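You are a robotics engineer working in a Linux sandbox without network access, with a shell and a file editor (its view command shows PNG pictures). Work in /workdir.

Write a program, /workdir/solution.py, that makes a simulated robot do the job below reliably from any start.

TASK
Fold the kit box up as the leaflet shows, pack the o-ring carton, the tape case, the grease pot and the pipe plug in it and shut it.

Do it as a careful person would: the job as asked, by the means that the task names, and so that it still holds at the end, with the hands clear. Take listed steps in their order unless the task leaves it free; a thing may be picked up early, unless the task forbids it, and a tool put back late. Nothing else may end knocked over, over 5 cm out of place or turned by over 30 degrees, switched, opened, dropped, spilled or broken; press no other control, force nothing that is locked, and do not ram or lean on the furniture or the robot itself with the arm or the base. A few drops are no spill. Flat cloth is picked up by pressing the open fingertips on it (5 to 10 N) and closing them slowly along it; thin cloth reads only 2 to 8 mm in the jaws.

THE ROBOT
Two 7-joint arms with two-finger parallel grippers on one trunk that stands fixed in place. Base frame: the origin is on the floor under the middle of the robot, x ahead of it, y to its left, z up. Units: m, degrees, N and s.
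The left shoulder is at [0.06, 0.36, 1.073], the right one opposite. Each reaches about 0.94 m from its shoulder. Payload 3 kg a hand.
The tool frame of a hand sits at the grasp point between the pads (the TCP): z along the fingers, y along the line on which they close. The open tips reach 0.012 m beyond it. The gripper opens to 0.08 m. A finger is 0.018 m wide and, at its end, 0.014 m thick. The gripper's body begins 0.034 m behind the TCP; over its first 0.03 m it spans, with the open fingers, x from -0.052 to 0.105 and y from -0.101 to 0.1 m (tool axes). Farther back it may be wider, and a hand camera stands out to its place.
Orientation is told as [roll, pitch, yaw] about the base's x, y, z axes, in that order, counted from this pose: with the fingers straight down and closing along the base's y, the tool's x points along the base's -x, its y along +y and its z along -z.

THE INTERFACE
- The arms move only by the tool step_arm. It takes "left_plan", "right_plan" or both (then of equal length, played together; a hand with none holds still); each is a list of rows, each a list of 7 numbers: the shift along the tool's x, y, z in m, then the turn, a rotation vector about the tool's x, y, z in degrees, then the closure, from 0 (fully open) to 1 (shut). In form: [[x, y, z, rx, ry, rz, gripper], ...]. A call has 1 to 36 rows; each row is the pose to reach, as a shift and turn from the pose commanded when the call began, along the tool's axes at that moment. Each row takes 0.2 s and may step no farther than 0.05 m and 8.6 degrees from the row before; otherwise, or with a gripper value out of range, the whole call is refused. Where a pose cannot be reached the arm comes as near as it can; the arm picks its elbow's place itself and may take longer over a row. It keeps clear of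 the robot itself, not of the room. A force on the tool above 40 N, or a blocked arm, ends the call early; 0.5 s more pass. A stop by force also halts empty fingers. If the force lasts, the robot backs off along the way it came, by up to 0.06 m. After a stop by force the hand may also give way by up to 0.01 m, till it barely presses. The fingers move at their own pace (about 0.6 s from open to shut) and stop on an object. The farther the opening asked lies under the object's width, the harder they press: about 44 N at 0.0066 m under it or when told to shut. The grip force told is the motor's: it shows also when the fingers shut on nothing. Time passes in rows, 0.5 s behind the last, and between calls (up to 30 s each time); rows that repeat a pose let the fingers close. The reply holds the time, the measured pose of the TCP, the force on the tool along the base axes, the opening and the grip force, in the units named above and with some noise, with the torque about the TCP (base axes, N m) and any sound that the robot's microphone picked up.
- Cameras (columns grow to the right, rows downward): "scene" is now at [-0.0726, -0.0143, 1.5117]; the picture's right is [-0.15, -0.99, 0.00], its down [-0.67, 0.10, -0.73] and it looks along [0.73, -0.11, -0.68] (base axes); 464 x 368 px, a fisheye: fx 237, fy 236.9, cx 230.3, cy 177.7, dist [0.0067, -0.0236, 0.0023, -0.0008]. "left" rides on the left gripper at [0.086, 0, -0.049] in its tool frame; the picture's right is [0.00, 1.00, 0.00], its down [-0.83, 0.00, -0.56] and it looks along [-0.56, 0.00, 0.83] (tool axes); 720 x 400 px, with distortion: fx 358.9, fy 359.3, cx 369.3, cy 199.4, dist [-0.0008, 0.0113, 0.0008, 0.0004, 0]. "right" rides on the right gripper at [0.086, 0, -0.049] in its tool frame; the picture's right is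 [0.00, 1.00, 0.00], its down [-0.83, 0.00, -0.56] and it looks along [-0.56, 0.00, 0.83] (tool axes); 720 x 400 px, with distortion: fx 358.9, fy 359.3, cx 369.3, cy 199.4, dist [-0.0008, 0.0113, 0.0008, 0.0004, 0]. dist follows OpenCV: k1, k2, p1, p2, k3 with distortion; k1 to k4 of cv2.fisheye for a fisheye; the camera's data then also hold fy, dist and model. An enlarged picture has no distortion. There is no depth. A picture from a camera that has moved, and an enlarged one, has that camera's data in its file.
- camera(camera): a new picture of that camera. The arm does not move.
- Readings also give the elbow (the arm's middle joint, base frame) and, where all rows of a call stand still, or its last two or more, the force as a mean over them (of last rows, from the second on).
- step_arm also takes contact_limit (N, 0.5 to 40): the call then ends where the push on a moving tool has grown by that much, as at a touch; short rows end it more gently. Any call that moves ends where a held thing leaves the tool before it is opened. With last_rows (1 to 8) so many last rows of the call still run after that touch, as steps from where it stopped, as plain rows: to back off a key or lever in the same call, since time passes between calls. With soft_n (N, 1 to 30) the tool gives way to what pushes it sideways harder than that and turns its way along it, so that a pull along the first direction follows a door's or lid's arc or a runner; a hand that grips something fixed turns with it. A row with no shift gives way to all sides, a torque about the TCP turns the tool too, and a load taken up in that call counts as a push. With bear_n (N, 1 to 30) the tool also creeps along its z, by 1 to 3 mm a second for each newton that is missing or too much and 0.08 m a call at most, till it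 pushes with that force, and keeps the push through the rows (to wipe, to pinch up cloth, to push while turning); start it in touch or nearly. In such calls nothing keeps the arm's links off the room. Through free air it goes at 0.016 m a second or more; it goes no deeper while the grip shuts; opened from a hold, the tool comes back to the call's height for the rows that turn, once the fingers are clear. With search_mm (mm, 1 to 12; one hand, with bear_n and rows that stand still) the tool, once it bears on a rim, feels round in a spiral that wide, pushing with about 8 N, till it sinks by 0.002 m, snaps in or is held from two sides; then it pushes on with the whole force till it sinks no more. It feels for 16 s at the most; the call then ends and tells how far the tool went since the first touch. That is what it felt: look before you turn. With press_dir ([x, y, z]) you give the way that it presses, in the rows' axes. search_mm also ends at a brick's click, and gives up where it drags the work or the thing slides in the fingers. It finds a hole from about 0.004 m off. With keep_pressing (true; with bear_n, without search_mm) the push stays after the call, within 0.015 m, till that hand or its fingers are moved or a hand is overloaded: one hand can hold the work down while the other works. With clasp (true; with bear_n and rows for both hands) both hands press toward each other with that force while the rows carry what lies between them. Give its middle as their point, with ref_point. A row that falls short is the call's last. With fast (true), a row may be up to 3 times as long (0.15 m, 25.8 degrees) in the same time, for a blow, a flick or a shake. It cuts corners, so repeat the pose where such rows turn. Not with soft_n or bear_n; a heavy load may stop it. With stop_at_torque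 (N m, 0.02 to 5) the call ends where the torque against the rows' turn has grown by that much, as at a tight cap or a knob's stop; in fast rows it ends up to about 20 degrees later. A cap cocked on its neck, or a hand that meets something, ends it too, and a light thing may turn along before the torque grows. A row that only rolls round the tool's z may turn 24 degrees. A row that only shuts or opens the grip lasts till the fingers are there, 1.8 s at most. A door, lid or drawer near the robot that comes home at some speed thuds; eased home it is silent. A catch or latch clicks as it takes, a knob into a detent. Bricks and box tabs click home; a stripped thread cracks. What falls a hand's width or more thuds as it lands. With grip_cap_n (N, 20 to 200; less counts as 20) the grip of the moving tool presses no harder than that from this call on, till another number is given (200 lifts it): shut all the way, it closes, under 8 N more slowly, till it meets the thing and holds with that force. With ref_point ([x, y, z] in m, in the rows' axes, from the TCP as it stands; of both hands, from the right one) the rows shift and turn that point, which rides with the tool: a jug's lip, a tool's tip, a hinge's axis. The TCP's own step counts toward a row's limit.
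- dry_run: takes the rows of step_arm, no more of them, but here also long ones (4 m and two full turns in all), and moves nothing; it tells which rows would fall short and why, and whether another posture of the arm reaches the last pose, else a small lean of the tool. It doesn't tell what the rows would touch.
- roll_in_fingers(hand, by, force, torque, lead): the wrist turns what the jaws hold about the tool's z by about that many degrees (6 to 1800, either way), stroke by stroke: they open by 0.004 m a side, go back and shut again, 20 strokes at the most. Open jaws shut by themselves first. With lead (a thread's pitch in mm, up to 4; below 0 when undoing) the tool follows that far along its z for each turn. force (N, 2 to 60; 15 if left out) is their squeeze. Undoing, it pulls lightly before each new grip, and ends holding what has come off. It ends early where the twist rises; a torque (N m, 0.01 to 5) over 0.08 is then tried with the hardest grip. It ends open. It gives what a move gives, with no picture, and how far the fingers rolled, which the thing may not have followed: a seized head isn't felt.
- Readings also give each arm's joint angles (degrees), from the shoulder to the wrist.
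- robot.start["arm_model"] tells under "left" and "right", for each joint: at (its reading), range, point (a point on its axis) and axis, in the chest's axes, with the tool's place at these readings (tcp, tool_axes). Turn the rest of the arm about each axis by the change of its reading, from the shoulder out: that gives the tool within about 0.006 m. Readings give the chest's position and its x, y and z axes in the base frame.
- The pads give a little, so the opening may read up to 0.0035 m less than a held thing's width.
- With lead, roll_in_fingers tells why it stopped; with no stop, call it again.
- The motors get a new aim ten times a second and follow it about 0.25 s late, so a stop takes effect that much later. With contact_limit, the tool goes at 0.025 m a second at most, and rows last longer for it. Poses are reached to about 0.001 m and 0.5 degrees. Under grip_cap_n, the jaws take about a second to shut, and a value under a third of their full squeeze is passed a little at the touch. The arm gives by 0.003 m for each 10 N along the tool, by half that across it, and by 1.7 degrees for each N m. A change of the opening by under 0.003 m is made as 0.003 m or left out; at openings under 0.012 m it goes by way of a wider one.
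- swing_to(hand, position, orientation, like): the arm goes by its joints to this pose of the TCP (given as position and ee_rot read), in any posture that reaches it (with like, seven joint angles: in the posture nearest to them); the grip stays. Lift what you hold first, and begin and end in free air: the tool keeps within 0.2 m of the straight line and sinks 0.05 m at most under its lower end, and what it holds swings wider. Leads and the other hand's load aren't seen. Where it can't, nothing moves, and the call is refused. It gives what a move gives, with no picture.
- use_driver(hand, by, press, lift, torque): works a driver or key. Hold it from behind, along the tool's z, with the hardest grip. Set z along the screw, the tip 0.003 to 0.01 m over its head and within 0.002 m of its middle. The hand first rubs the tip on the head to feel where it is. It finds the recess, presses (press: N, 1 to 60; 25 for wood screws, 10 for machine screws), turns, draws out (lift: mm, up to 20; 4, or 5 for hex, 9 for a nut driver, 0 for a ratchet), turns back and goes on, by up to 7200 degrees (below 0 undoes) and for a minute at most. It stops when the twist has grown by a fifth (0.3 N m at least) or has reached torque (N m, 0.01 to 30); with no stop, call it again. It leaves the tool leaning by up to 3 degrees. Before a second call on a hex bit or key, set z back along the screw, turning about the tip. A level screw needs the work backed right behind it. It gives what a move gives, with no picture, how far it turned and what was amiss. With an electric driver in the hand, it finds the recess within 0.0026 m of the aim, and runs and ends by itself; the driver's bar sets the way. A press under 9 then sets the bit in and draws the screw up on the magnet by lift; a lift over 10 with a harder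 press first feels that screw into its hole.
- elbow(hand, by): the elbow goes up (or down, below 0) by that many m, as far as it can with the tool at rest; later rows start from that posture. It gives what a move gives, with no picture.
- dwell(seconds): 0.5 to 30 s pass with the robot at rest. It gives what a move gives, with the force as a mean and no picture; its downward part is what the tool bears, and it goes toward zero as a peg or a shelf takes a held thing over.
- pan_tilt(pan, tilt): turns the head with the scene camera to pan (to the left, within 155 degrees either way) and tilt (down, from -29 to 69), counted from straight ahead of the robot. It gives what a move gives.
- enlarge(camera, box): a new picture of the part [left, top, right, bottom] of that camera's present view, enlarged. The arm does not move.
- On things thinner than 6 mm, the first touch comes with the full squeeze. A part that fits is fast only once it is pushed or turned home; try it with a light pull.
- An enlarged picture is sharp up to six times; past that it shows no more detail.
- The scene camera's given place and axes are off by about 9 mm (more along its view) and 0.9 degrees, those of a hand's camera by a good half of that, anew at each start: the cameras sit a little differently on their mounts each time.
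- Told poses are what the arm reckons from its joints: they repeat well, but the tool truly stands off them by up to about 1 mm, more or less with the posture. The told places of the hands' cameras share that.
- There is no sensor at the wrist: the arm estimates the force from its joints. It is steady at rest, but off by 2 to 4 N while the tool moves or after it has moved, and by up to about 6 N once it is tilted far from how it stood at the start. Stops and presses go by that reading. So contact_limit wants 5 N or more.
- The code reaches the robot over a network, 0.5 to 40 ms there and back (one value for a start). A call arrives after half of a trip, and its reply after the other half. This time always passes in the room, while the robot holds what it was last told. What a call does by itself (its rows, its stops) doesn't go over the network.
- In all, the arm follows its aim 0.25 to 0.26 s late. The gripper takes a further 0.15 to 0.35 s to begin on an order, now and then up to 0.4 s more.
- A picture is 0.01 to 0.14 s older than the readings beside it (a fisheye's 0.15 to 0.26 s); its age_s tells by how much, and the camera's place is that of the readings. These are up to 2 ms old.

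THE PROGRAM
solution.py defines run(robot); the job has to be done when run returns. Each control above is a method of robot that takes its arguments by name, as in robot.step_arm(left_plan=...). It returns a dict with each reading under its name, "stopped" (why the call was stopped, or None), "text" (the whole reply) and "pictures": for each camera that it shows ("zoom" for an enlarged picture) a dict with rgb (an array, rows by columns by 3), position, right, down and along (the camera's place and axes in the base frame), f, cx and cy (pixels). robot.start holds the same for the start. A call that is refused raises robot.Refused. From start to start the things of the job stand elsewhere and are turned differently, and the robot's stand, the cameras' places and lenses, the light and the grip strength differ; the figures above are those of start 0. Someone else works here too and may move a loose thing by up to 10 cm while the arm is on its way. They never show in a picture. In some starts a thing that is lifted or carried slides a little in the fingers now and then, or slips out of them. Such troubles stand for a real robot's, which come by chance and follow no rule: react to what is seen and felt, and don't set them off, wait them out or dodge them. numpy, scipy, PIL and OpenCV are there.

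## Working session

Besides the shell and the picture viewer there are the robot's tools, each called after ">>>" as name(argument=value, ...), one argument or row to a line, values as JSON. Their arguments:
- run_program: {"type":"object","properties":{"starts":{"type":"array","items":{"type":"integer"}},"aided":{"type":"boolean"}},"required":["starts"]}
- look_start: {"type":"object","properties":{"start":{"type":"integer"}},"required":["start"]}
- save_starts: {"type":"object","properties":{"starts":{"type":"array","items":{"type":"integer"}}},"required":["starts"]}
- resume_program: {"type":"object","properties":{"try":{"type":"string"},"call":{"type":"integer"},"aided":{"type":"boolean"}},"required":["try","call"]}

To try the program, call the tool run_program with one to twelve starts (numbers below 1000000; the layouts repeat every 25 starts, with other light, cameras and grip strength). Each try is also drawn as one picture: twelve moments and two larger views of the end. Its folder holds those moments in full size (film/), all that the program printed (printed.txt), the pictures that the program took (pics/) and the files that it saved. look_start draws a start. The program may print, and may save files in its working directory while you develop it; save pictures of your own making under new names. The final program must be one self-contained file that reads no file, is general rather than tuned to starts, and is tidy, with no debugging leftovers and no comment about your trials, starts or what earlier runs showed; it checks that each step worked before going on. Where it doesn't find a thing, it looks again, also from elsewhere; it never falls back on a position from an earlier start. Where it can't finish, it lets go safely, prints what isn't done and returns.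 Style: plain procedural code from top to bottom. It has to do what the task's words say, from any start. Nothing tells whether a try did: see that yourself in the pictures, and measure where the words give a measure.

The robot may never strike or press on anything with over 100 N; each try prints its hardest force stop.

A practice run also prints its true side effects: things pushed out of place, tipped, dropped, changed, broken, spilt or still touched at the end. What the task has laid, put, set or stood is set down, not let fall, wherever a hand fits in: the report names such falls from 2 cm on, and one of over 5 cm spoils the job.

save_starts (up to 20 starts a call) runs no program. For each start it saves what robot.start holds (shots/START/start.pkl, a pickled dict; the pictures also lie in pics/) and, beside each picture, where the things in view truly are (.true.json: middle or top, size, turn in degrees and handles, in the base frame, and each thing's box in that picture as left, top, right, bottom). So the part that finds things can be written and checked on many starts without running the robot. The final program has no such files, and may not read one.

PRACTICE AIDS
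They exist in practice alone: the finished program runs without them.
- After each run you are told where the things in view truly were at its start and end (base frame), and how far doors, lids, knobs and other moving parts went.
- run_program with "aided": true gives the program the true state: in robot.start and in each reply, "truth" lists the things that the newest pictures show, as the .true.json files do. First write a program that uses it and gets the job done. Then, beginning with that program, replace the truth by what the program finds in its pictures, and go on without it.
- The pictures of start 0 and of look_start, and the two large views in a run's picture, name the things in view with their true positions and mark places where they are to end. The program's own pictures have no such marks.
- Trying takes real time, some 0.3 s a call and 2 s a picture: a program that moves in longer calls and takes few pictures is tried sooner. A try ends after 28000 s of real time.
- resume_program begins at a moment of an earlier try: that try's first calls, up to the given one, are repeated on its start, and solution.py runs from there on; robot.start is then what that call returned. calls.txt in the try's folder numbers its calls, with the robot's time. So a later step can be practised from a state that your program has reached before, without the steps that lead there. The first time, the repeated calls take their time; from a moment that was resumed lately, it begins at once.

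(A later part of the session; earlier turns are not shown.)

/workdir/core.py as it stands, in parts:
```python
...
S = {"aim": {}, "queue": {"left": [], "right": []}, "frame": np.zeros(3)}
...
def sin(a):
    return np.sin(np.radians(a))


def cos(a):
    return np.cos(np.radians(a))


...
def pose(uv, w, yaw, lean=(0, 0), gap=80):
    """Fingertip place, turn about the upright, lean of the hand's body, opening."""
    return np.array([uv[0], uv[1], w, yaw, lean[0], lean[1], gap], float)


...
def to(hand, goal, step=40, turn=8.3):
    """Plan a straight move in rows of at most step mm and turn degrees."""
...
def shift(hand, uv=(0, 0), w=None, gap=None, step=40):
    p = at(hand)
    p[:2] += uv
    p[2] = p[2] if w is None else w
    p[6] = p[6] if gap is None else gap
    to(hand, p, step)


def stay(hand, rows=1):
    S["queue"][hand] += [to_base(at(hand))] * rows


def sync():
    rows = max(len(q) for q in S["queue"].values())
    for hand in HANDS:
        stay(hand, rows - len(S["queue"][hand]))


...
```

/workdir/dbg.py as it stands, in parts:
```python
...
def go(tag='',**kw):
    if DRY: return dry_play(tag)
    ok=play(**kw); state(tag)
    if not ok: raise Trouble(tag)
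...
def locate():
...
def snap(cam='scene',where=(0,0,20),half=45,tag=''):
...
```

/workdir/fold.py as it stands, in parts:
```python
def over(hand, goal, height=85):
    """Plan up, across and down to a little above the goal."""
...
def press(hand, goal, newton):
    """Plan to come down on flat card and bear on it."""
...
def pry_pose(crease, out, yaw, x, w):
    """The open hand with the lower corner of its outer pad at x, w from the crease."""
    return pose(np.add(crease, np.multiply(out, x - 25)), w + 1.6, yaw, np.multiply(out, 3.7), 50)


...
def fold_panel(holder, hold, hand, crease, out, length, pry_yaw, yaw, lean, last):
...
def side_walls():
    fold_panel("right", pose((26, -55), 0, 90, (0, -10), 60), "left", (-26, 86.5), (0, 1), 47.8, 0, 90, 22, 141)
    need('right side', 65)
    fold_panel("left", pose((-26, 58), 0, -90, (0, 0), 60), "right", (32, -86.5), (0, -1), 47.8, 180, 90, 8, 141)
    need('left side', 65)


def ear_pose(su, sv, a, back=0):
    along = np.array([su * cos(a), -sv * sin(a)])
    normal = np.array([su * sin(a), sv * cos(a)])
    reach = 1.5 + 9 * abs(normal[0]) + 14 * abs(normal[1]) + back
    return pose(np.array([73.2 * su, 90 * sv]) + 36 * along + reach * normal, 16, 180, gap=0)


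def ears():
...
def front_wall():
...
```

```bash
cd /workdir && cat fold.py e1.py mk2.sh last.sh fake.py
```

```text
def over(hand, goal, height=85):
    """Plan up, across and down to a little above the goal."""
    if at(hand)[2] < height - 1:
        shift(hand, w=height, step=35)
    above = goal.copy()
    above[2] = max(height, goal[2])
    to(hand, above, 45)


def press(hand, goal, newton):
    """Plan to come down on flat card and bear on it."""
    touch = 3 + 9 * sin(np.hypot(*goal[4:6]))
    p = goal.copy()
    p[2] = touch + 8
    to(hand, p, 35)
    p[2] = touch - newton / 2.4
    to(hand, p, 6)


def pry_pose(crease, out, yaw, x, w):
    """The open hand with the lower corner of its outer pad at x, w from the crease."""
    return pose(np.add(crease, np.multiply(out, x - 25)), w + 1.6, yaw, np.multiply(out, 3.7), 50)


def pry(hand, crease, out, length, yaw, top=62):
    """Plan to raise a flat panel's edge off the table with the outer pad, in two strokes."""
    def corner(x, w, step=4):
        to(hand, pry_pose(crease, out, yaw, x, w), step)
    corner(length + 6, 10, 35)
    corner(length + 6, -0.7)
    corner(length - 4.5, -0.4)
    stay(hand, 2)
    for a in np.linspace(5, 26, 5):
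        corner((length - 4.5) * cos(a), 0.8 + (length - 4.5) * sin(a), 6)
    stay(hand)
    if DEBUG: go('pry1')
    corner(length + 6, 10, 10)
    corner(length + 6, -0.2, 6)
    corner(length - 4, 0.1)
    stay(hand)
    for a in np.linspace(12, top, 8):
        squeeze = np.interp(a, [25, 55], [4, 1])
        corner(length * cos(a) - squeeze, length * (sin(a) - sin(6)) - np.interp(a, [30, 60], [0, 3]), 8)
    stay(hand, 2)
    if DEBUG: go('pry2')
    corner(length + 6, length * 0.6, 12)


def ramp_pose(crease, out, length, yaw, lean, a, back=0):
    """A finger's narrow side behind a panel that stands at the angle a."""
    depth = np.interp(a, [40, 90], [9, 0.7 * length - 16])
    along = max(a, 90 - lean)
    x = length * cos(a) + 1.5 * sin(a) - depth * cos(along)
    w = 1.5 + length * sin(a) - 1.5 * cos(a) - depth * sin(along)
    if a < 90:
        w = max(w, 1 + 18 * sin(lean))
    return pose(np.add(crease, np.multiply(out, x + 9 * cos(lean) + back)), w - 9 * sin(lean), yaw,
                np.multiply(out, lean), 0)


def fold_over(hand, crease, out, length, yaw, lean, last, seconds):
    def behind(a, back=0):
        return ramp_pose(crease, out, length, yaw, lean, a, back)
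    over(hand, behind(22, 10), 60)
    to(hand, behind(22, 10), 30)
    to(hand, behind(22), 7)
    for a in np.linspace(22, last, int((last - 22) / 9) + 1)[1:]:
        to(hand, behind(a))
        if DEBUG and 50 < a < 59: go('mid')
    stay(hand, int(seconds * 5))
    if DEBUG: go('folded')
    for a in np.linspace(last, 95, 4)[1:]:
        to(hand, behind(a))
    shift(hand, np.multiply(out, 22), w=45, step=15)
    shift(hand, w=85)


def fold_panel(holder, hold, hand, crease, out, length, pry_yaw, yaw, lean, last):
    over(holder, hold)
    over(hand, pry_pose(crease, out, pry_yaw, length + 6, 0))
    go('above')
    locate()
    press(holder, hold, 22)
    stay(holder)
    sync()
    pry(hand, crease, out, length, pry_yaw)
    fold_over(hand, crease, out, length, yaw, lean, last, 3)
    sync()
    shift(holder, w=85)
    go('done')


def side_walls():
    fold_panel("right", pose((26, -55), 0, 90, (0, -10), 60), "left", (-26, 86.5), (0, 1), 47.8, 0, 90, 22, 141)
    need('right side', 65)
    fold_panel("left", pose((-26, 58), 0, -90, (0, 0), 60), "right", (32, -86.5), (0, -1), 47.8, 180, 90, 8, 141)
    need('left side', 65)


def ear_pose(su, sv, a, back=0):
    along = np.array([su * cos(a), -sv * sin(a)])
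    normal = np.array([su * sin(a), sv * cos(a)])
    reach = 1.5 + 9 * abs(normal[0]) + 14 * abs(normal[1]) + back
    return pose(np.array([73.2 * su, 90 * sv]) + 36 * along + reach * normal, 16, 180, gap=0)


def ears():
    hold = pose((-235, 0), 0, 0)
    over("left", hold)
    over("right", ear_pose(1, -1, 0, 22))
    go('ears')
    locate()
    press("left", hold, 12)
    for su, sv in ((1, -1), (1, 1), (-1, 1), (-1, -1)):
        over("right", ear_pose(su, sv, 0, 22), 72)
        to("right", ear_pose(su, sv, 0, 22), 30)
        stay("right")
        for a in np.linspace(0, 180, 13):
            to("right", ear_pose(su, sv, a), 14)
        stay("right", 6)
        if DEBUG: go('ear')
        for a in (150, 120, 90):
            to("right", ear_pose(su, sv, a), 30)
        to("right", ear_pose(su, sv, 70), 30)
        shift("right", w=72, step=30)
    go('ears done')


def chain_pose(x, w, lean, gap):
    """The hand across the front wall, the outer corner of its inner finger at x, w."""
    half = gap / 2 + 14
    return pose((x + half * cos(lean), -45), w - half * sin(lean), 90, (lean, 0), gap)


def pitched(angle, gap=0):
    arm = turned((41.5, 24), angle)
    return pose((arm[0] - 76.5, 86.5), arm[1], 0, (-10 - angle, 0), gap)


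def front_wall():
    grip = pitched(0, 44)
    grip[1] += 4
    over("left", grip)
    over("right", chain_pose(190, 18, 15, 0))
    go('front')
    locate()
    to("left", grip, 25)
    to("right", chain_pose(190, 18, 15, 0), 25)
    stay("left")
    to("left", pitched(0))
    stay("left", 4)
    if DEBUG: go('pinched')
    to("left", pitched(8), turn=3)
    stay("left")
    go('pitched')
    def chain(a):
        lean = np.interp(a, [60, 90], [15, 0])
        along = max(a, 90 - lean)
        depth = np.interp(a, [20, 50, 90], [16, 14, 19])
        return chain_pose(76.5 + 103 * cos(a) + 1.5 * sin(a) - depth * cos(along),
                          1.5 + 103 * sin(a) - 1.5 * cos(a) - depth * sin(along), lean, 0)
    to("right", chain(21), 6)
    sync()
    to("left", pitched(0), turn=3)
    for a in (23, 25, 28):
        to("right", chain(a))
    if DEBUG: go('level')
    for a in np.linspace(35, 90, 9):
        to("right", chain(a))
    if DEBUG: go('upright')
    for x, w, gap in ((62, 84, 0), (48, 78, 44), (36, 68, 44), (25, 57, 44)):
        to("right", chain_pose(x, w, 0, gap), 10)
    stay("right")
    if DEBUG: go('flat'); snap()
    to("right", chain_pose(24, 31, 0, 44), 6)
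    if DEBUG: go('straddle')
    shift("left", gap=44)
    stay("left", 2)
    sync()
    to("right", pose((72.7, -45), 20, 90, gap=0), 5)
    stay("right", 8)
    go('shut')
    shift("left", w=85)
    sync()
    shift("right", (60, 0), step=15)
    stay("right")
    shift("right", gap=40)
    stay("right", 3)
    shift("right", w=85)
    go('front done')
    S["frame"][:2] += turned((60, 0), S["frame"][2])
    need('inner wall', 80)


def wings():
    fold_panel("right", pose((-175, -50), 0, 90, (0, -10), 50), "left", (-230, 82), (0, 1), 40, 0, -90, 15, 172)
    need('right lid wing', 75)
    fold_panel("left", pose((-228, 52), 0, -90, (0, 2), 40), "right", (-183, -82), (0, -1), 40, 180, 90, 8, 172)
    need('left lid wing', 75)
    fold_panel("right", pose((-136, -10), 0, 180, (5, 0), 80), "left", (-267.5, 45), (-1, 0), 40, -90, 0, 3, 175)
    need('lid flap', 75)


def lid_corner(back, lid, radius=143):
    """Where a point of the lid's middle plane is for these two crease angles."""
    return np.array([-76.5 - 48 * cos(back) - radius * cos(back + lid), 1.5 + 48 * sin(back) + radius * sin(back + lid)])


def wall_grip(gap):
    return pose((45, -86.5), 26, 180, (18, 0), gap)


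def hold_wall():
    over("right", wall_grip(36))
    to("right", wall_grip(36), 25)
    stay("right")
    to("right", wall_grip(0))
    stay("right", 4)


def back_wall():
    def grip(a, gap=0):
        lean = min(a * 0.6, 36)
        x, w = lid_corner(a - min(a / 5, 6), min(a / 5, 6) * 1.33) + 20 * np.array([sin(lean), cos(lean)])
        return pose((x, 40), w, -90, (lean, 0), gap)
    hold_wall()
    start = grip(0, 44)
    start[0] += 4
    over("left", start)
    to("left", start, 25)
    sync()
    to("left", grip(0))
    stay("left", 4)
    if DEBUG: go('flap held')
    for a in np.linspace(0, 75, 12)[1:]:
        to("left", grip(a))
        if DEBUG and 30 < a < 37: go('mid')
    stay("left", 8)
    go('upright'); snap(where=(0, 0, 80), half=60)
    for a in np.linspace(75, 40, 6)[1:]:
        to("left", grip(a))
    to("left", grip(40, 44))
    stay("left", 3)
    p = at("left")
    shift("left", (45 * sin(p[4]), 0), p[2] + 45 * cos(p[4]), step=25)
    to("left", pose((-220, 45), 210, -90, gap=0))
    go('back wall done')


def shut():
    def push(total, back=0):
        a = min(total, 90)
        radius = np.interp(total, [50, 90, 120], [126, 122, 112])
        x, w = lid_corner(a, total - a, radius)
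        if total < 90:
            x = lid_corner(a, 0)[0]
        return pose((x - 1.5 * abs(sin(total)) - 14 - back, 45), w + 1.5 * max(0, -cos(total)), -90, gap=0)
    over("left", push(30, 10), 210)
    to("left", push(30, 10), 30)
    for total in np.linspace(30, 130, 16):
        to("left", push(total))
        if DEBUG and (50 < total < 57 or 90 < total < 97): go('mid')
    go('lid 130'); snap(where=(0, 0, 80), half=60)
    shift("right", gap=36)
    stay("right", 3)
    shift("right", (20, 0), 85, step=25)
    to("right", pose((125, -70), 85, 90, (0, -10), 0))
    to("right", pose((110, -60), 25, 90, (0, -10), 0), 25)
    to("right", pose((92, -60), 25, 90, (0, -10), 0), 5)
    go('backstop')
    for total in (140, 150, 160, 165, 170, 175, 180, 182):
        to("left", push(total), 6)
        stay("left")
        go(f'lid {total}')
        if total in (160, 180): snap(where=(0, 0, 50), half=50)
    stay("left", 20)
    go('held')
    shift("left", w=62, step=2)
    go('eased')
    shift("left", w=200, step=15)
    shift("right", (20, 0), 120)
    go('free'); snap(where=(0, 0, 50), half=50)

DEBUG=False
def job():
    locate()
    hold=pose((26,-30),0,90,(0,-20),60); crease,out=(-26,86.5),(0,1); L=47.8
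    def pp(x,w,gap,lean): return pose((-26,86.5+x-gap/2),w+gap/2*sin(lean),0,(0,lean),gap)
    over('right',hold); over('left',pp(L+6,10,80,2.3)); sync(); press('right',hold,20); to('left',pp(L+6,10,80,2.3),35)
    go('hold'); locate()
    for gap,lean in ((80,2.3),(50,3.7)):
        for I in (2.5,4.5,6.5):
            for h in (-.6,1.2,1.8):
                if gap==50 and h>1.5: continue
                to('left',pp(L+4,h,gap,lean),5); stay('left')
                to('left',pp(L-I,h,gap,lean),4); stay('left',1)
                h0=max(h,.6)
                for a in (5,10,15): to('left',pp((L-I)*cos(a),h0+(L-I)*sin(a),gap,lean))
                stay('left',1)
                play(); m=to_frame(measured('left',0)); k=truth()
                w=m[2]-gap/2*sin(lean); a=ang('right side')
                log(f"gap{gap} I{I} h{h}: angle {a:.1f} corner w {w:.2f} x {m[1]-86.5+gap/2:.1f} on-face h {(w-1.5-L*sin(a))/cos(a)+1.5:.2f} F{force('left').round(1)} g{m[6]:.1f} stop {S['reply']['stopped']}")
                if a>5:
                    for a in (8,2): to('left',pp((L-I/2)*cos(a),h0+(L-I)*sin(a),gap,lean))
                else: to('left',pp(L+4,12,gap,lean))
                to('left',pp(L+4,3,gap,lean),6)
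    go('end')
#!/bin/bash
# mk2.sh file [run call]
python3 - "$@" <<'PY'
import sys,json,glob
res=None
if len(sys.argv)>2:
    f=glob.glob(f'runs/{sys.argv[2]}*/**/states.txt',recursive=True)[0]; n=int(sys.argv[3])
    res=[d for d in map(json.loads,open(f)) if d['n']<=n][-1]; res['n']=n
open('solution.py','w').write(f'RESUME={res!r}\n'+''.join(open(f).read() for f in ('core.py','dbg.py','fold.py',sys.argv[1])))
PY
python3 -m py_compile solution.py
#!/bin/bash
d=$(ls -d runs/* | sort | tail -1); echo $d; f=$(find $d -name log.txt); cat $f; s=$(find $d -name snaps.png); [ -n "$s" ] && cp $s v/snaps.png; tail -5 $d/printed.txt
# offline check of row limits and durations
import numpy as np, importlib.util, sys, os
from scipy.spatial.transform import Rotation as Rot
os.makedirs('/tmp/fk',exist_ok=True); src=open('solution.py').read(); os.chdir('/tmp/fk')
G={}; exec(src,G)
class R:
    t=0
    def __init__(s):
        s.start=s.rep()
    def rep(s):
        d={'t':s.t,'stopped':None,'text':'t:'}
        for h in('left','right'): d.update({h+'_position':[.4,0,1],h+'_ee_rot':[0,0,0],h+'_grip_width':.08,h+'_contact_force':[0,0,0],h+'_joint angles':[0]*7})
        return d
    def step_arm(s,**k):
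        for h in('left_plan','right_plan'):
            if h in k:
                P=np.array([[0]*7]+k[h]); assert len(P)<=37
                d=np.linalg.norm(np.diff(P[:,:3],axis=0),axis=1).max(); r=Rot.from_rotvec(P[:,3:6],degrees=True); a=np.degrees((r[:-1].inv()*r[1:]).magnitude()).max()
                if d>.0499 or a>8.59: print('BAD ROW',h,d,a,s.t)
                n=len(P)-1
        s.t+=n*.2+.5; return s.rep()
    def dwell(s,seconds): s.t+=seconds; return s.rep()
for n in('locate','snap','need'): G[n]=lambda *a,**k:None
if G['RESUME'] and 'box' in G['RESUME']: G['S']['frame']=np.array([577,-89,-44.])
r=R(); G['run'](r); print('sim time',r.t); print([l for l in open('log.txt') if 'TROUBLE' in l])
```

View /workdir/v/leaf.png

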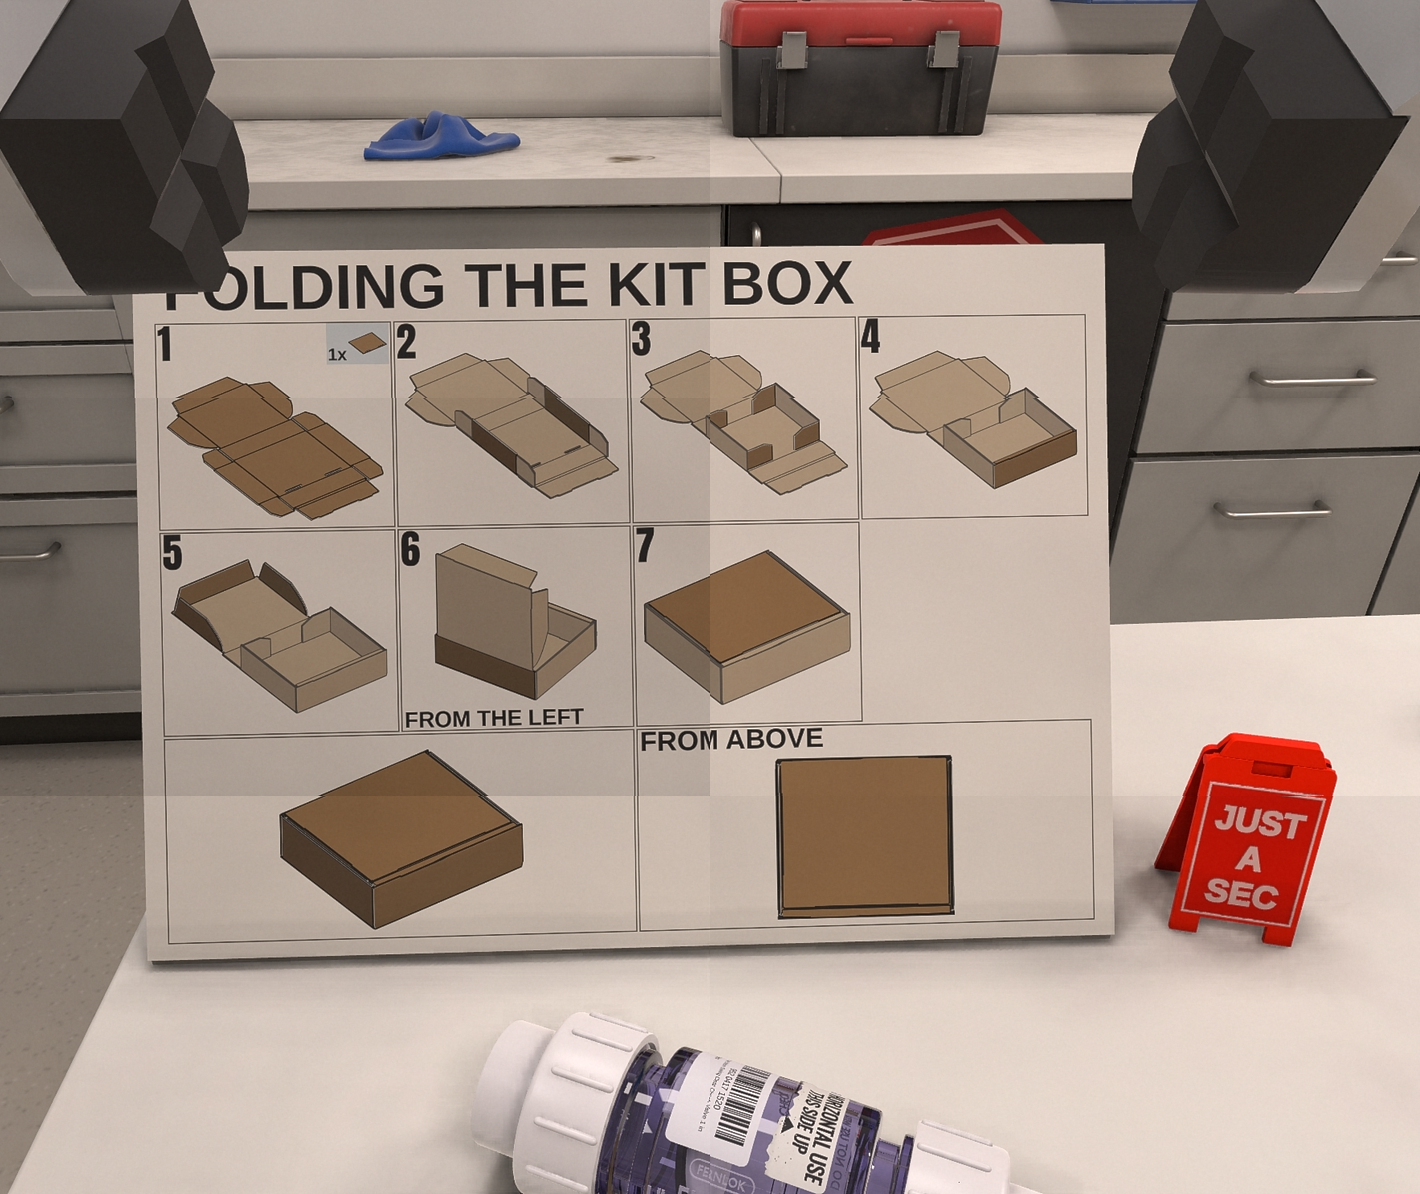

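View /workdir/start0/pics/000_scene.png

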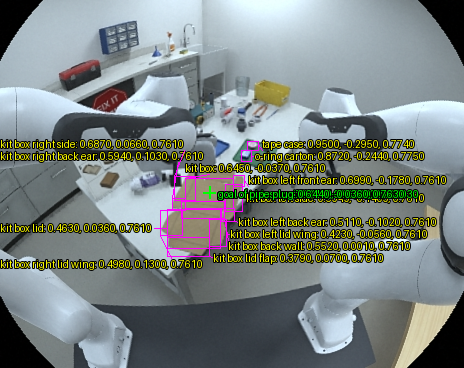

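```bash
cd /workdir && cat steps.py | head -80; ls runs; cat runs/019*/*/log.txt 2>/dev/null | head -30 || true; ls runs/019*
```

```text
def sd(a): return np.sin(np.radians(a))
def cd(a): return np.cos(np.radians(a))
def locate():
    T=truth()
    if 'kit box' not in T: call('camera',camera='scene'); T=truth()
    k=T['kit box']; M=[(0,0)]; P=[k['centre'][:2]]
    ref={'back wall':(-76.5,0),'front wall':(76.5,0),'left side':(0,-86.5),'right side':(0,86.5)}
    if abs(T.get('back wall',{'now':9})['now'])<2: ref['lid']=(-124.5,0)
    if 'lid' in ref and abs(T.get('lid',{'now':9})['now'])<2: ref.update({'lid flap':(-267.4,0),'left lid wing':(-196.1,-82),'right lid wing':(-196.1,82)})
    for n,m in ref.items():
        if n in T: M.append(m); P.append(T[n]['pivot'][:2])
    M=np.array(M)@[1,1j]; P=np.array(P)@[1000,1000j]
    q=np.sum((P-P.mean())*np.conj(M-M.mean())); q/=abs(q); o=P.mean()-q*M.mean()
    S['box']=(np.array([o.real,o.imag,760.]),rz(np.degrees(np.angle(q))))
    log('box',S['box'][0],round(np.degrees(np.angle(q)),1)); keep()
def P3(uv,w): return np.array([uv[0],uv[1],w],float)
def rise(h,w):
    p,R=cmd(h); return (P3(p,w),R)
def travel(w=110,**goal):
    """up, across, and stay at height w over the goal (uv,R,grip)"""
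    W={}
    for h,(uv,R,g) in goal.items():
        p,Rc=cmd(h); W[h]=[(P3(p,max(w,p[2])),Rc),(P3(uv,w),R,g)]
    go(**W,tag='travel')
def press(h,uv,R,newton=20):
    w=3+9*abs(R[2,0])+54*abs(R[2,1])
    go(**{h:(P3(uv,w+12),R)},speed=30)
    go(**{h:(P3(uv,w-newton/2.4),R)},speed=5,hold=1,tag='press')
def drag(goal,yaw):
    for i in range(3):
        locate(); o,B=S['box']
        d=B.T@(P3(goal,760)-o); Q=B.T@rz(yaw); a=np.degrees(np.arctan2(Q[1,0],Q[0,0]))
        log('off',d,a)
        if np.hypot(*d[:2])<6 and abs(a)<2: return
        A={'left':np.array([-200.,0,0]),'right':np.array([20.,0,0])}; R={'left':ori(0),'right':ori(180)}
        if i==0: travel(left=(A['left'],R['left'],.5),right=(A['right'],R['right'],.5))
        go(**{h:(P3(A[h],14),R[h]) for h in A})
        go(**{h:(P3(A[h],-0.5),R[h]) for h in A},speed=5,hold=1)
        W={h:[(P3(rz(a*k)@A[h]+d*k,-.5),rz(a*k)@R[h]) for k in (.25,.5,.75,1)] for h in A}
        go(**W,speed=6,hold=1,tag='drag')
        go(**{h:rise(h,20) for h in A},speed=8)
def pad_lift(h,c,n,L,yaw,top,lean_end=3,I=4.5):
    c=np.array(c,float); n=np.array(n,float)
    def at(r,a,lean,dw=0):
        R=ori(yaw,*(lean*n))
        return (P3(c+n*(r*cd(a)-40*cd(lean)),.7+r*sd(a)+40*sd(lean)+dw),R,0)
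    go(**{h:at(L+7,0,3,12)},speed=30)
    go(**{h:[at(L+7,0,3,-1.5),at(L-I,0,3,-1.2)]},speed=3,hold=2,tag='pad')
    A=np.linspace(0,top,int(top/7)+1)[1:]
    go(**{h:[at(L-I,a,3+(lean_end-3)*a/top) for a in A]},speed=5,hold=1,tag='lifted')
    go(**{h:at(L+15,top-8,lean_end)},speed=8,hold=1,tag='off')
def push_over(h,c,n,L,yaw,start,end,lean_end=8,r=33,g=0):
    c=np.array(c,float); n=np.array(n,float)
    def at(a,lean,out=0):
        R=ori(yaw,*(lean*n))
        if a<90: x,w=L*cd(a)+1.5*sd(a),1.5+(r+(L-r)*(90-a)/90*.3)*sd(a)-6*cd(a)
        else: x,w=r*cd(a)+1.5*sd(a),1.5+r*sd(a)-1.5*cd(a)
        return (P3(c+n*(x+9*cd(lean)+out),w-9*sd(lean)),R,g)
    go(**{h:at(start,0,10)},speed=30)
    A=np.linspace(start,end,9)
    go(**{h:[at(a,lean_end*min(1,(a-start)/(90-start))) for a in A]},speed=5,hold=2,tag='pushed')
    go(**{h:at(end,lean_end,30)},speed=6,hold=1,tag='off')
def sides():
    Ry=ori(90,0,-20); Ly=ori(-90,0,20)
    travel(left=((0,100),ori(0,0,3),0),right=((0,-55),Ry,0))
    press('right',(0,-55),Ry)
    pad_lift('left',(0,86.5),(0,1),47.8,0,60,12)
    snap()
    travel(left=((0,90),Ly,0),right=((0,-110),ori(180,0,-3),0))
    locate()
    press('left',(0,55),Ly)
    pad_lift('right',(0,-86.5),(0,-1),47.8,180,60,12)
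    snap()
    travel(right=((0,-145),ori(90),0))
    push_over('right',(0,-86.5),(0,-1),47.8,90,40,108)
    snap()
    Ry=ori(90,0,-10)
    travel(left=((0,145),ori(-90),0),right=((0,-40),Ry,0))
    locate()
    press('right',(0,-40),Ry,15)
003_start0
004_start0
005_start15
006_start15
007_start15
008_start15
009_start15
010_start15
011_start15
012_start15
013_start15
014_start15
015_start15
016_start15
017_start15
018_start15
019_start15
calls.txt
film
film.png
joints.txt
log.txt
pics
printed.txt
solution.py
states.txt
```

```bash
cd /workdir && python3 - <<'PY'
s=open('fold.py').read()
a=s.index('def pry_pose'); b=s.index('def ramp_pose')
s=s[:a]+'''def pry_pose(crease, out, yaw, x, w, gap=80):
    """The open hand with the lower corner of its outer pad at x, w from the crease."""
    return pose(np.add(crease, np.multiply(out, x - gap / 2)), w + 1.6, yaw, np.multiply(out, 184 / gap), gap)


def pry(hand, crease, out, length, yaw, top=62):
    """Plan to raise a flat panel's edge off the table with the outer pad, in two strokes."""
    def corner(x, w, step=4, gap=80):
        to(hand, pry_pose(crease, out, yaw, x, w, gap), step)
    corner(length + 6, 10, 35)
    corner(length + 6, -0.7)
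    corner(length - 6.5, -0.4)
    stay(hand)
    for a in np.linspace(5, 26, 5):
        corner((length - 6.5) * cos(a), 0.7 + (length - 6.5) * sin(a), 6)
    stay(hand)
    if DEBUG: go('pry1')
    corner(length - 2, 9, 7)
    corner(length + 6, 4, 7)
    corner(length + 6, -0.2, 6)
    corner(length - 5, 0.1)
    stay(hand)
    for a in np.linspace(12, top, 8):
        squeeze = np.interp(a, [25, 55], [5, 1])
        corner(length * cos(a) - squeeze, length * (sin(a) - sin(6)) - np.interp(a, [30, 60], [0, 3]), 8)
    stay(hand, 2)
    if DEBUG: go('pry2')
    corner(length * cos(40), length * sin(40) - 8, 10)
    corner(length + 6, 14, 10)


'''+s[b:]
s=s.replace('''fold_panel("right", pose((26, -55), 0, 90, (0, -10), 60), "left"''','''fold_panel("right", pose((26, -42), 0, 90, (0, -10), 60), "left"''')
s=s.replace('''fold_panel("left", pose((-26, 58), 0, -90, (0, 0), 60), "right", (32''','''fold_panel("left", pose((-26, 40), 0, -90, (0, 20), 60), "right", (32''')
open('fold.py','w').write(s)
PY
cat > e1.py <<'E'
DEBUG=True
DRY=True
def job():
    global DRY
    DRY=False; locate(); DRY=True
    side_walls()
E
./mk2.sh e1.py 012 10 && python3 fake.py
```

```text
sim time 0
[]
```

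>>> resume_program(
  try="012_start15",
  call=10,
  aided=true,
)

```text
start 15: the program ran to its end; ended at 17 s after 12 calls; force stops 0; side effects: none; picture: runs/020_start15/film.png
truly, at the start (base frame, m): kit box middle [0.621, -0.054, 0.761], turned 53.0 degrees; o-ring carton middle [0.851, -0.284, 0.775], turned -46.0 degrees; kit box inside top [0.62, -0.053, 0.763], turned 53.0 degrees; tape case middle [0.915, -0.352, 0.774], turned -46.0 degrees; grease pot middle [0.791, -0.343, 0.775], turned -46.0 degrees; pipe plug middle [0.856, -0.41, 0.775], turned -31.0 degrees; kit box back wall middle [0.54, 0.006, 0.761], turned to 0.0 degrees (shut 90.0, open 0.0); kit box right side middle [0.687, 0.035, 0.761], turned to -0.0 degrees (shut 90.0, open 0.0); kit box right back ear middle [0.606, 0.095, 0.761], turned to -0.0 degrees (shut 90.0, open 0.0); outlet tailpiece middle [0.753, 0.084, 0.791], turned -159.0 degrees; outlet union nut middle [0.746, 0.101, 0.791], turned 21.0 degrees; clear check valve middle [0.724, 0.158, 0.791], turned 21.0 degrees; kit box front wall middle [0.702, -0.114, 0.761], turned to 0.0 degrees (shut 90.0, open 0.0); kit box lid middle [0.463, 0.063, 0.761], turned to -0.0 degrees (shut 90.0, open 0.0); kit box right lid wing middle [0.521, 0.145, 0.761], turned to 0.0 degrees (shut 90.0, open 0.0); kit box right front ear middle [0.769, -0.026, 0.761], turned to 0.0 degrees (shut 90.0, open 0.0)
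truly, at the end (base frame, m): kit box middle [0.573, -0.091, 0.762], turned 46.0 degrees; kit box inside top [0.572, -0.089, 0.763], turned 46.0 degrees; kit box lid middle [0.432, 0.046, 0.761], turned to 0.0 degrees (shut 90.0, open 0.0); kit box front wall middle [0.645, -0.161, 0.762], turned to 0.0 degrees (shut 90.0, open 0.0); kit box lid flap middle [0.366, 0.109, 0.762], turned to 0.0 degrees (shut 90.0, open 0.0); kit box left lid wing middle [0.36, -0.024, 0.762], turned to 0.0 degrees (shut 90.0, open 0.0); kit box back wall middle [0.5, -0.021, 0.762], turned to -0.0 degrees (shut 90.0, open 0.0); kit box right lid wing middle [0.499, 0.12, 0.762], turned to 0.0 degrees (shut 90.0, open 0.0); kit box left side middle [0.496, -0.17, 0.762], turned to 0.0 degrees (shut 90.0, open 0.0); kit box wall top middle [0.665, -0.18, 0.762], turned to -0.0 degrees (shut 90.0, open 0.0); kit box right side middle [0.65, -0.011, 0.762], turned to 0.0 degrees (shut 90.0, open 0.0); kit box left front ear middle [0.57, -0.241, 0.762], turned to 0.0 degrees (shut 90.0, open 0.0); kit box inner wall middle [0.684, -0.198, 0.762], turned to -0.0 degrees (shut 90.0, open 0.0); kit box left back ear middle [0.424, -0.101, 0.762], turned to 0.0 degrees (shut 90.0, open 0.0); outlet tailpiece middle [0.753, 0.084, 0.791], turned -159.0 degrees; outlet union nut middle [0.746, 0.101, 0.791], turned 21.0 degrees
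truly, parts that move: kit box back wall turns from 90 (shut) to 0 (open) degrees: 0 at the start, 0 to 0 on the way, -0 at the end; kit box right side turns from 90 (shut) to 0 (open) degrees: -0 at the start, -0 to -0 on the way, 0 at the end; kit box right back ear turns from 90 (shut) to 0 (open) degrees: -0 at the start, -0 to -0 on the way, -0 at the end; kit box front wall turns from 90 (shut) to 0 (open) degrees: 0 at the start, 0 to 0 on the way, 0 at the end; kit box lid turns from 90 (shut) to 0 (open) degrees: -0 at the start, -0 to -0 on the way, 0 at the end; kit box right lid wing turns from 90 (shut) to 0 (open) degrees: 0 at the start, 0 to 0 on the way, 0 at the end; kit box right front ear turns from 90 (shut) to 0 (open) degrees: 0 at the start, 0 to 0 on the way, 0 at the end; kit box lid flap turns from 90 (shut) to 0 (open) degrees: 0 at the start, 0 to 0 on the way, 0 at the end
```

```bash
cd /workdir && ./last.sh
```

```text
runs/020_start15
frame [572.9 -90.4 -43.9] 9
real 3
```

```bash
cd /workdir && cat > e1.py <<'E'
DEBUG=True
def job():
    locate()
    side_walls(); snap()
    ears(); snap()
    front_wall(); snap()
E
./mk2.sh e1.py 012 10 && python3 fake.py
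```

```text
sim time 106.79999999999998
[]
```

>>> resume_program(
  try="012_start15",
  call=10,
  aided=true,
)

```text
start 15: the program ran to its end; ended at 78 s after 18 calls; force stops 1, the hardest at 40 N; side effects: kit box lid is still touched; picture: runs/021_start15/film.png
truly, at the start (base frame, m): kit box middle [0.621, -0.054, 0.761], turned 53.0 degrees; o-ring carton middle [0.851, -0.284, 0.775], turned -46.0 degrees; kit box inside top [0.62, -0.053, 0.763], turned 53.0 degrees; tape case middle [0.915, -0.352, 0.774], turned -46.0 degrees; grease pot middle [0.791, -0.343, 0.775], turned -46.0 degrees; pipe plug middle [0.856, -0.41, 0.775], turned -31.0 degrees; kit box back wall middle [0.54, 0.006, 0.761], turned to 0.0 degrees (shut 90.0, open 0.0); kit box right side middle [0.687, 0.035, 0.761], turned to -0.0 degrees (shut 90.0, open 0.0); kit box right back ear middle [0.606, 0.095, 0.761], turned to -0.0 degrees (shut 90.0, open 0.0); outlet tailpiece middle [0.753, 0.084, 0.791], turned -159.0 degrees; outlet union nut middle [0.746, 0.101, 0.791], turned 21.0 degrees; clear check valve middle [0.724, 0.158, 0.791], turned 21.0 degrees; kit box front wall middle [0.702, -0.114, 0.761], turned to 0.0 degrees (shut 90.0, open 0.0); kit box lid middle [0.463, 0.063, 0.761], turned to -0.0 degrees (shut 90.0, open 0.0); kit box right lid wing middle [0.521, 0.145, 0.761], turned to 0.0 degrees (shut 90.0, open 0.0); kit box right front ear middle [0.769, -0.026, 0.761], turned to 0.0 degrees (shut 90.0, open 0.0)
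truly, at the end (base frame, m): kit box middle [0.578, -0.037, 0.762], turned 55.0 degrees; kit box inside top [0.577, -0.036, 0.763], turned 55.0 degrees; kit box lid middle [0.417, 0.076, 0.761], turned to 0.0 degrees (shut 90.0, open 0.0); kit box left front ear middle [0.614, -0.162, 0.787], turned to 19.1 degrees (shut 90.0, open 0.0); kit box lid flap middle [0.343, 0.128, 0.762], turned to 0.1 degrees (shut 90.0, open 0.0); kit box left lid wing middle [0.357, -0.005, 0.762], turned to 0.2 degrees (shut 90.0, open 0.0); kit box back wall middle [0.496, 0.021, 0.762], turned to -0.0 degrees (shut 90.0, open 0.0); kit box left side middle [0.526, -0.112, 0.785], turned to 76.4 degrees (shut 90.0, open 0.0); kit box right lid wing middle [0.472, 0.16, 0.762], turned to 0.1 degrees (shut 90.0, open 0.0); kit box front wall middle [0.661, -0.094, 0.762], turned to 0.2 degrees (shut 90.0, open 0.0); kit box wall top middle [0.684, -0.11, 0.762], turned to 0.8 degrees (shut 90.0, open 0.0); kit box inner wall middle [0.706, -0.125, 0.763], turned to 1.0 degrees (shut 90.0, open 0.0); kit box left back ear middle [0.443, -0.055, 0.785], turned to -0.2 degrees (shut 90.0, open 0.0); kit box right front ear middle [0.716, -0.019, 0.785], turned to -0.6 degrees (shut 90.0, open 0.0); kit box right side middle [0.631, 0.04, 0.785], turned to 74.6 degrees (shut 90.0, open 0.0); outlet tailpiece middle [0.753, 0.084, 0.791], turned -159.0 degrees
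truly, parts that move: kit box back wall turns from 90 (shut) to 0 (open) degrees: 0 at the start, 0 to 0 on the way, -0 at the end; kit box right side turns from 90 (shut) to 0 (open) degrees: -0 at the start, -0 to 134.5 on the way, 74.6 at the end; kit box right back ear turns from 90 (shut) to 0 (open) degrees: -0 at the start, -0.6 to -0 on the way, -0.6 at the end; kit box front wall turns from 90 (shut) to 0 (open) degrees: 0 at the start, 0 to 0.2 on the way, 0.2 at the end; kit box lid turns from 90 (shut) to 0 (open) degrees: -0 at the start, -0 to -0 on the way, 0 at the end; kit box right lid wing turns from 90 (shut) to 0 (open) degrees: 0 at the start, 0 to 0.1 on the way, 0.1 at the end; kit box right front ear turns from 90 (shut) to 0 (open) degrees: 0 at the start, -0.6 to 0 on the way, -0.6 at the end; kit box lid flap turns from 90 (shut) to 0 (open) degrees: 0 at the start, 0 to 0.1 on the way, 0.1 at the end
```

```bash
cd /workdir && ./last.sh
```

```text
runs/021_start15
frame [572.9 -90.4 -43.9] 9
#11 above t=20 L[-26.3 100.5  84.8] F[-1.  2.  0.] g80.1 q[ 20 -14  46  -3] R[ 25.7 -42.3  84.6] F[-3.  1.  0.] g59.9 q[ -1  12  19 -33] |  box[ 0. -0.  2.] y-0 t0
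frame [572.9 -90.5 -44. ] 8
#12 pry1 t=25 L[-27.5  89.2  20.7] F[-1. 13. -0.] g80.1 q[ 18 -17  40  -1] R[ 26.2 -42.1   4.5] F[-4. -6. 21.] g59.9 q[  2  15  10 -36] | RS=23 box[-0. -1.  1.] y-0 t0
#13 pry2 t=30 L[-26.2  71.1  37.2] F[-0.  7.  1.] g80.1 q[ 18 -16  41   0] | RS=59 box[-0. -1.  1.] y1 t0
#14 mid t=35 L[-26.4 118.2  28.4] F[-1.  6.  2.] g0.0 q[12 16 51 61] | RS=56 box[ 0. -0.  1.] y-0 t0
#15 folded t=41 L[-25.6  73.6  21.6] F[-2.  4.  6.] g0.0 q[12 16 48 63] | RS=134 box[ 0. -0.  1.] y-0 t0
#16 done t=43 L[-25.9 115.5  84.8] F[0. 2. 1.] g0.0 q[12 16 56 62] R[ 25.8 -42.6  84.7] F[-1.  1. -1.] g59.9 q[  0  12  19 -32] | RS=75 box[-0. -1.  2.] y-0 t0
#18 above t=48 L[-26.   40.3  84.9] F[1. 1. 1.] g60.2 q[ 46 -17  50 -92] R[  32.  -100.3   84.9] F[-2. -0. -2.] g80.1 q[  13   -4   26 -113] | RS=75 box[-0. -1.  2.] y-0 t0
frame [572.4 -90.8 -43.6] 8
#19 pry1 t=54 L[-24.7  42.7   5.7] F[-3.  5. 19.] g60.2 q[ 41 -22  44 -91] R[ 32.8 -87.8  19.1] F[ 1. -9. -5.] g80.1 q[   8   -7   19 -111] | LS=22 RS=75 box[2. 3. 1.] y1 t0
#20 pry2 t=58 R[ 32.  -70.7  37. ] F[-0. -7.  3.] g80.1 q[   9   -7   23 -110] | LS=55 RS=75 box[2. 3. 1.] y1 t0
#21 mid t=64 R[  32.2 -121.9   30.4] F[-1. -6.  2.] g0.0 q[  0  20  10 -44] | LS=51 RS=75 box[2. 3. 1.] y1 t0
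#22 folded t=69 R[ 32.5 -73.5  22.5] F[-0. -3.  2.] g0.0 q[ -1  17  12 -40] | LS=133 RS=75 box[2. 3. 1.] y1 t0
#23 done t=71 L[-25.9  39.6  84.7] F[-1.  3. -0.] g60.2 q[ 46 -18  50 -91] R[  31.7 -116.5   85.4] F[ 1. -1. -2.] g0.0 q[ -4  14  18 -39] | LS=74 RS=75 box[1. 2. 2.] y1 t0
#26 ears t=74 L[-235.6    0.3   85.5] F[-1.  2. -0.] g80.1 q[ 31 -10  26   4] R[ 109.4 -127.4   85. ] F[ 1.  1. -1.] g0.0 q[   5   -2   30 -123] | LS=74 RS=75 box[1. 2. 2.] y1 t0
frame [575.3 -90.2 -43.2] 9
   STOP 27 stopped in row 14 (left hand): the force on the tool passed its limit at 40 N (the readings are from after the stop); the commanded pose is now the measured one
#27 ear t=78 L[-238.3    0.9    3.4] F[-0.  2.  0.] g80.1 q[ 18 -28  16  17] R[ 88.3 -52.7  19.6] F[-1. -0.  1.] g0.0 q[   3   -3   26 -117] | LS=76 RS=75 box[-34.  41.   2.] y8 t0
TROUBLE ear
real 84
```

```bash
cd /workdir && ls runs/021_start15/film; tail -8 runs/021_start15/calls.txt | cut -c1-400; python3 -c "
import cv2,glob,numpy as np
f=sorted(glob.glob('runs/021_start15/film/*'));print([ (x,cv2.imread(x).shape) for x in f[-4:]])"
```

```text
00_16s.png
01_25s.png
02_35s.png
03_41s.png
04_47s.png
05_54s.png
06_54s.png
07_64s.png
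08_69s.png
09_71s.png
10_78s.png
11_78s.png
21 63.7 s step_arm
22 69.0 s step_arm
23 71.4 s step_arm
24 71.4 s camera
25 71.4 s enlarge
26 74.5 s step_arm
27 77.8 s step_arm
28 77.8 s enlarge
[('runs/021_start15/film/08_69s.png', (400, 640, 3)), ('runs/021_start15/film/09_71s.png', (400, 640, 3)), ('runs/021_start15/film/10_78s.png', (400, 640, 3)), ('runs/021_start15/film/11_78s.png', (400, 640, 3))]
```

View /workdir/v/snaps.png

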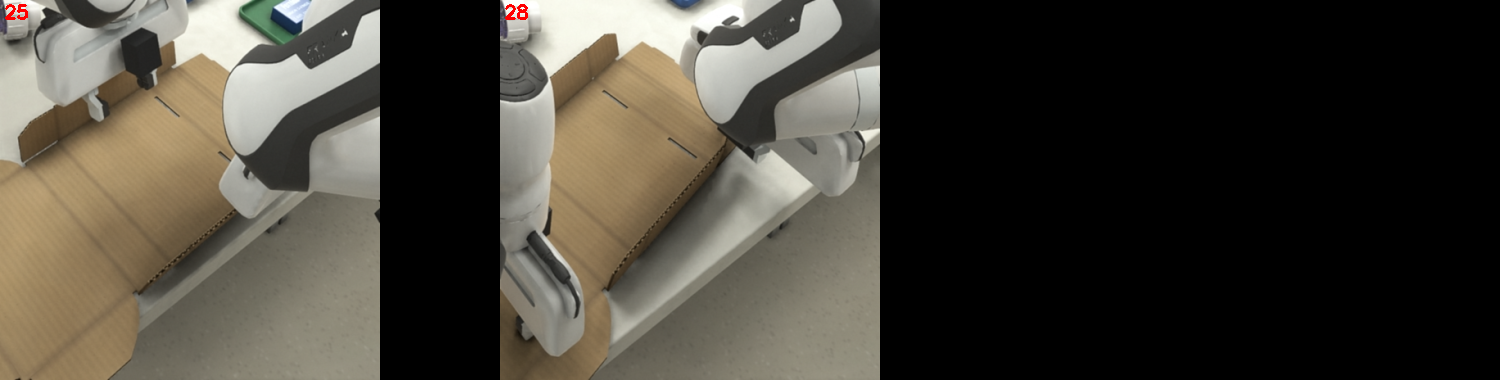

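```bash
cd /workdir && python3 - <<'PY'
s=open('fold.py').read()
a=s.index('def ear_pose'); b=s.index('def chain_pose')
s=s[:a]+'''def ear_pose(su, sv, a, back=0):
    along = np.array([su * cos(a), -sv * sin(a)])
    normal = np.array([su * sin(a), sv * cos(a)])
    reach = 1.5 + 14 * abs(normal[0]) + 9 * abs(normal[1]) + back
    return pose(np.array([73.2 * su, 95 * sv]) + 36 * along + reach * normal, 28 + 8 * sin(a), -90 * sv, gap=0)


def fold_ear(hand, su, sv):
    over(hand, ear_pose(su, sv, 0, 14), 72)
    to(hand, ear_pose(su, sv, 0, 14), 25)
    for a in np.linspace(0, 172, 13):
        to(hand, ear_pose(su, sv, a), 14)
        if DEBUG and 40 < a < 45: stay(hand, 2); go('ear45')
    stay(hand, 5)
    if DEBUG: go('ear')
    for a in (140, 110, 80, 65):
        to(hand, ear_pose(su, sv, a), 30)
    shift(hand, w=72, step=30)


def ears():
    for holder, hold, hand, sv in (("left", pose((-26, 40), 0, -90, (0, 20), 60), "right", -1),
                                   ("right", pose((26, -42), 0, 90, (0, -10), 60), "left", 1)):
        over(holder, hold)
        over(hand, ear_pose(1, sv, 0, 14), 72)
        go('ears')
        locate()
        press(holder, hold, 22)
        stay(holder)
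        sync()
        fold_ear(hand, 1, sv)
        fold_ear(hand, -1, sv)
        sync()
        shift(holder, w=85)
        go('ears done')


'''+s[b:]
open('fold.py','w').write(s)
PY
cat > e1.py <<'E'
DEBUG=True
def job():
    global DRY
    locate()
    keep_aim=dict(S['aim']); DRY=True; ears(); DRY=False; S['aim']=keep_aim
    ears(); snap()
    front_wall(); snap()
E
./mk2.sh e1.py 021 23 && python3 fake.py
```

```text
sim time 56.89999999999999
[]
```

>>> resume_program(
  try="021_start15",
  call=23,
  aided=true,
)

```text
start 15: the program ran to its end; ended at 85 s after 19 calls; force stops 0; side effects: kit box is still touched; kit box left back ear is still touched; picture: runs/022_start15/film.png
truly, at the start (base frame, m): kit box middle [0.621, -0.054, 0.761], turned 53.0 degrees; o-ring carton middle [0.851, -0.284, 0.775], turned -46.0 degrees; kit box inside top [0.62, -0.053, 0.763], turned 53.0 degrees; tape case middle [0.915, -0.352, 0.774], turned -46.0 degrees; grease pot middle [0.791, -0.343, 0.775], turned -46.0 degrees; pipe plug middle [0.856, -0.41, 0.775], turned -31.0 degrees; kit box back wall middle [0.54, 0.006, 0.761], turned to 0.0 degrees (shut 90.0, open 0.0); kit box right side middle [0.687, 0.035, 0.761], turned to -0.0 degrees (shut 90.0, open 0.0); kit box right back ear middle [0.606, 0.095, 0.761], turned to -0.0 degrees (shut 90.0, open 0.0); outlet tailpiece middle [0.753, 0.084, 0.791], turned -159.0 degrees; outlet union nut middle [0.746, 0.101, 0.791], turned 21.0 degrees; clear check valve middle [0.724, 0.158, 0.791], turned 21.0 degrees; kit box front wall middle [0.702, -0.114, 0.761], turned to 0.0 degrees (shut 90.0, open 0.0); kit box lid middle [0.463, 0.063, 0.761], turned to -0.0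 degrees (shut 90.0, open 0.0); kit box right lid wing middle [0.521, 0.145, 0.761], turned to 0.0 degrees (shut 90.0, open 0.0); kit box right front ear middle [0.769, -0.026, 0.761], turned to 0.0 degrees (shut 90.0, open 0.0)
truly, at the end (base frame, m): kit box middle [0.577, -0.091, 0.761], turned 47.0 degrees; kit box inside top [0.576, -0.09, 0.763], turned 47.0 degrees; kit box left back ear middle [0.478, -0.081, 0.785], turned to 77.8 degrees (shut 90.0, open 0.0); kit box back wall middle [0.503, -0.022, 0.762], turned to 0.0 degrees (shut 90.0, open 0.0); kit box right back ear middle [0.567, 0.046, 0.785], turned to -0.6 degrees (shut 90.0, open 0.0); kit box left side middle [0.518, -0.154, 0.786], turned to 90.1 degrees (shut 90.0, open 0.0); kit box left lid wing middle [0.363, -0.028, 0.762], turned to 0.0 degrees (shut 90.0, open 0.0); kit box lid middle [0.433, 0.043, 0.762], turned to -0.0 degrees (shut 90.0, open 0.0); kit box front wall middle [0.651, -0.16, 0.762], turned to 0.0 degrees (shut 90.0, open 0.0); kit box right lid wing middle [0.5, 0.119, 0.762], turned to 0.0 degrees (shut 90.0, open 0.0); kit box lid flap middle [0.367, 0.105, 0.762], turned to 0.0 degrees (shut 90.0, open 0.0); clear check valve middle [0.724, 0.158, 0.791], turned 21.0 degrees; inlet union nut middle [0.702, 0.215, 0.791], turned -159.0 degrees; inlet tailpiece middle [0.695, 0.232, 0.791], turned 21.0 degrees; blue parts tray middle [0.948, -0.148, 0.77], turned -43.0 degrees; green goods tray middle [0.853, -0.346, 0.766], turned -46.0 degrees
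truly, parts that move: kit box back wall turns from 90 (shut) to 0 (open) degrees: 0 at the start, 0 to 0 on the way, 0 at the end; kit box right side turns from 90 (shut) to 0 (open) degrees: -0 at the start, -0 to 134.5 on the way, 75.1 at the end; kit box right back ear turns from 90 (shut) to 0 (open) degrees: -0 at the start, -0.6 to -0 on the way, -0.6 at the end; kit box front wall turns from 90 (shut) to 0 (open) degrees: 0 at the start, 0 to 0 on the way, 0 at the end; kit box lid turns from 90 (shut) to 0 (open) degrees: -0 at the start, -0 to -0 on the way, -0 at the end; kit box right lid wing turns from 90 (shut) to 0 (open) degrees: 0 at the start, 0 to 0 on the way, 0 at the end; kit box right front ear turns from 90 (shut) to 0 (open) degrees: 0 at the start, 0 to 0 on the way, 0 at the end; kit box lid flap turns from 90 (shut) to 0 (open) degrees: 0 at the start, 0 to 0 on the way, 0 at the end
```

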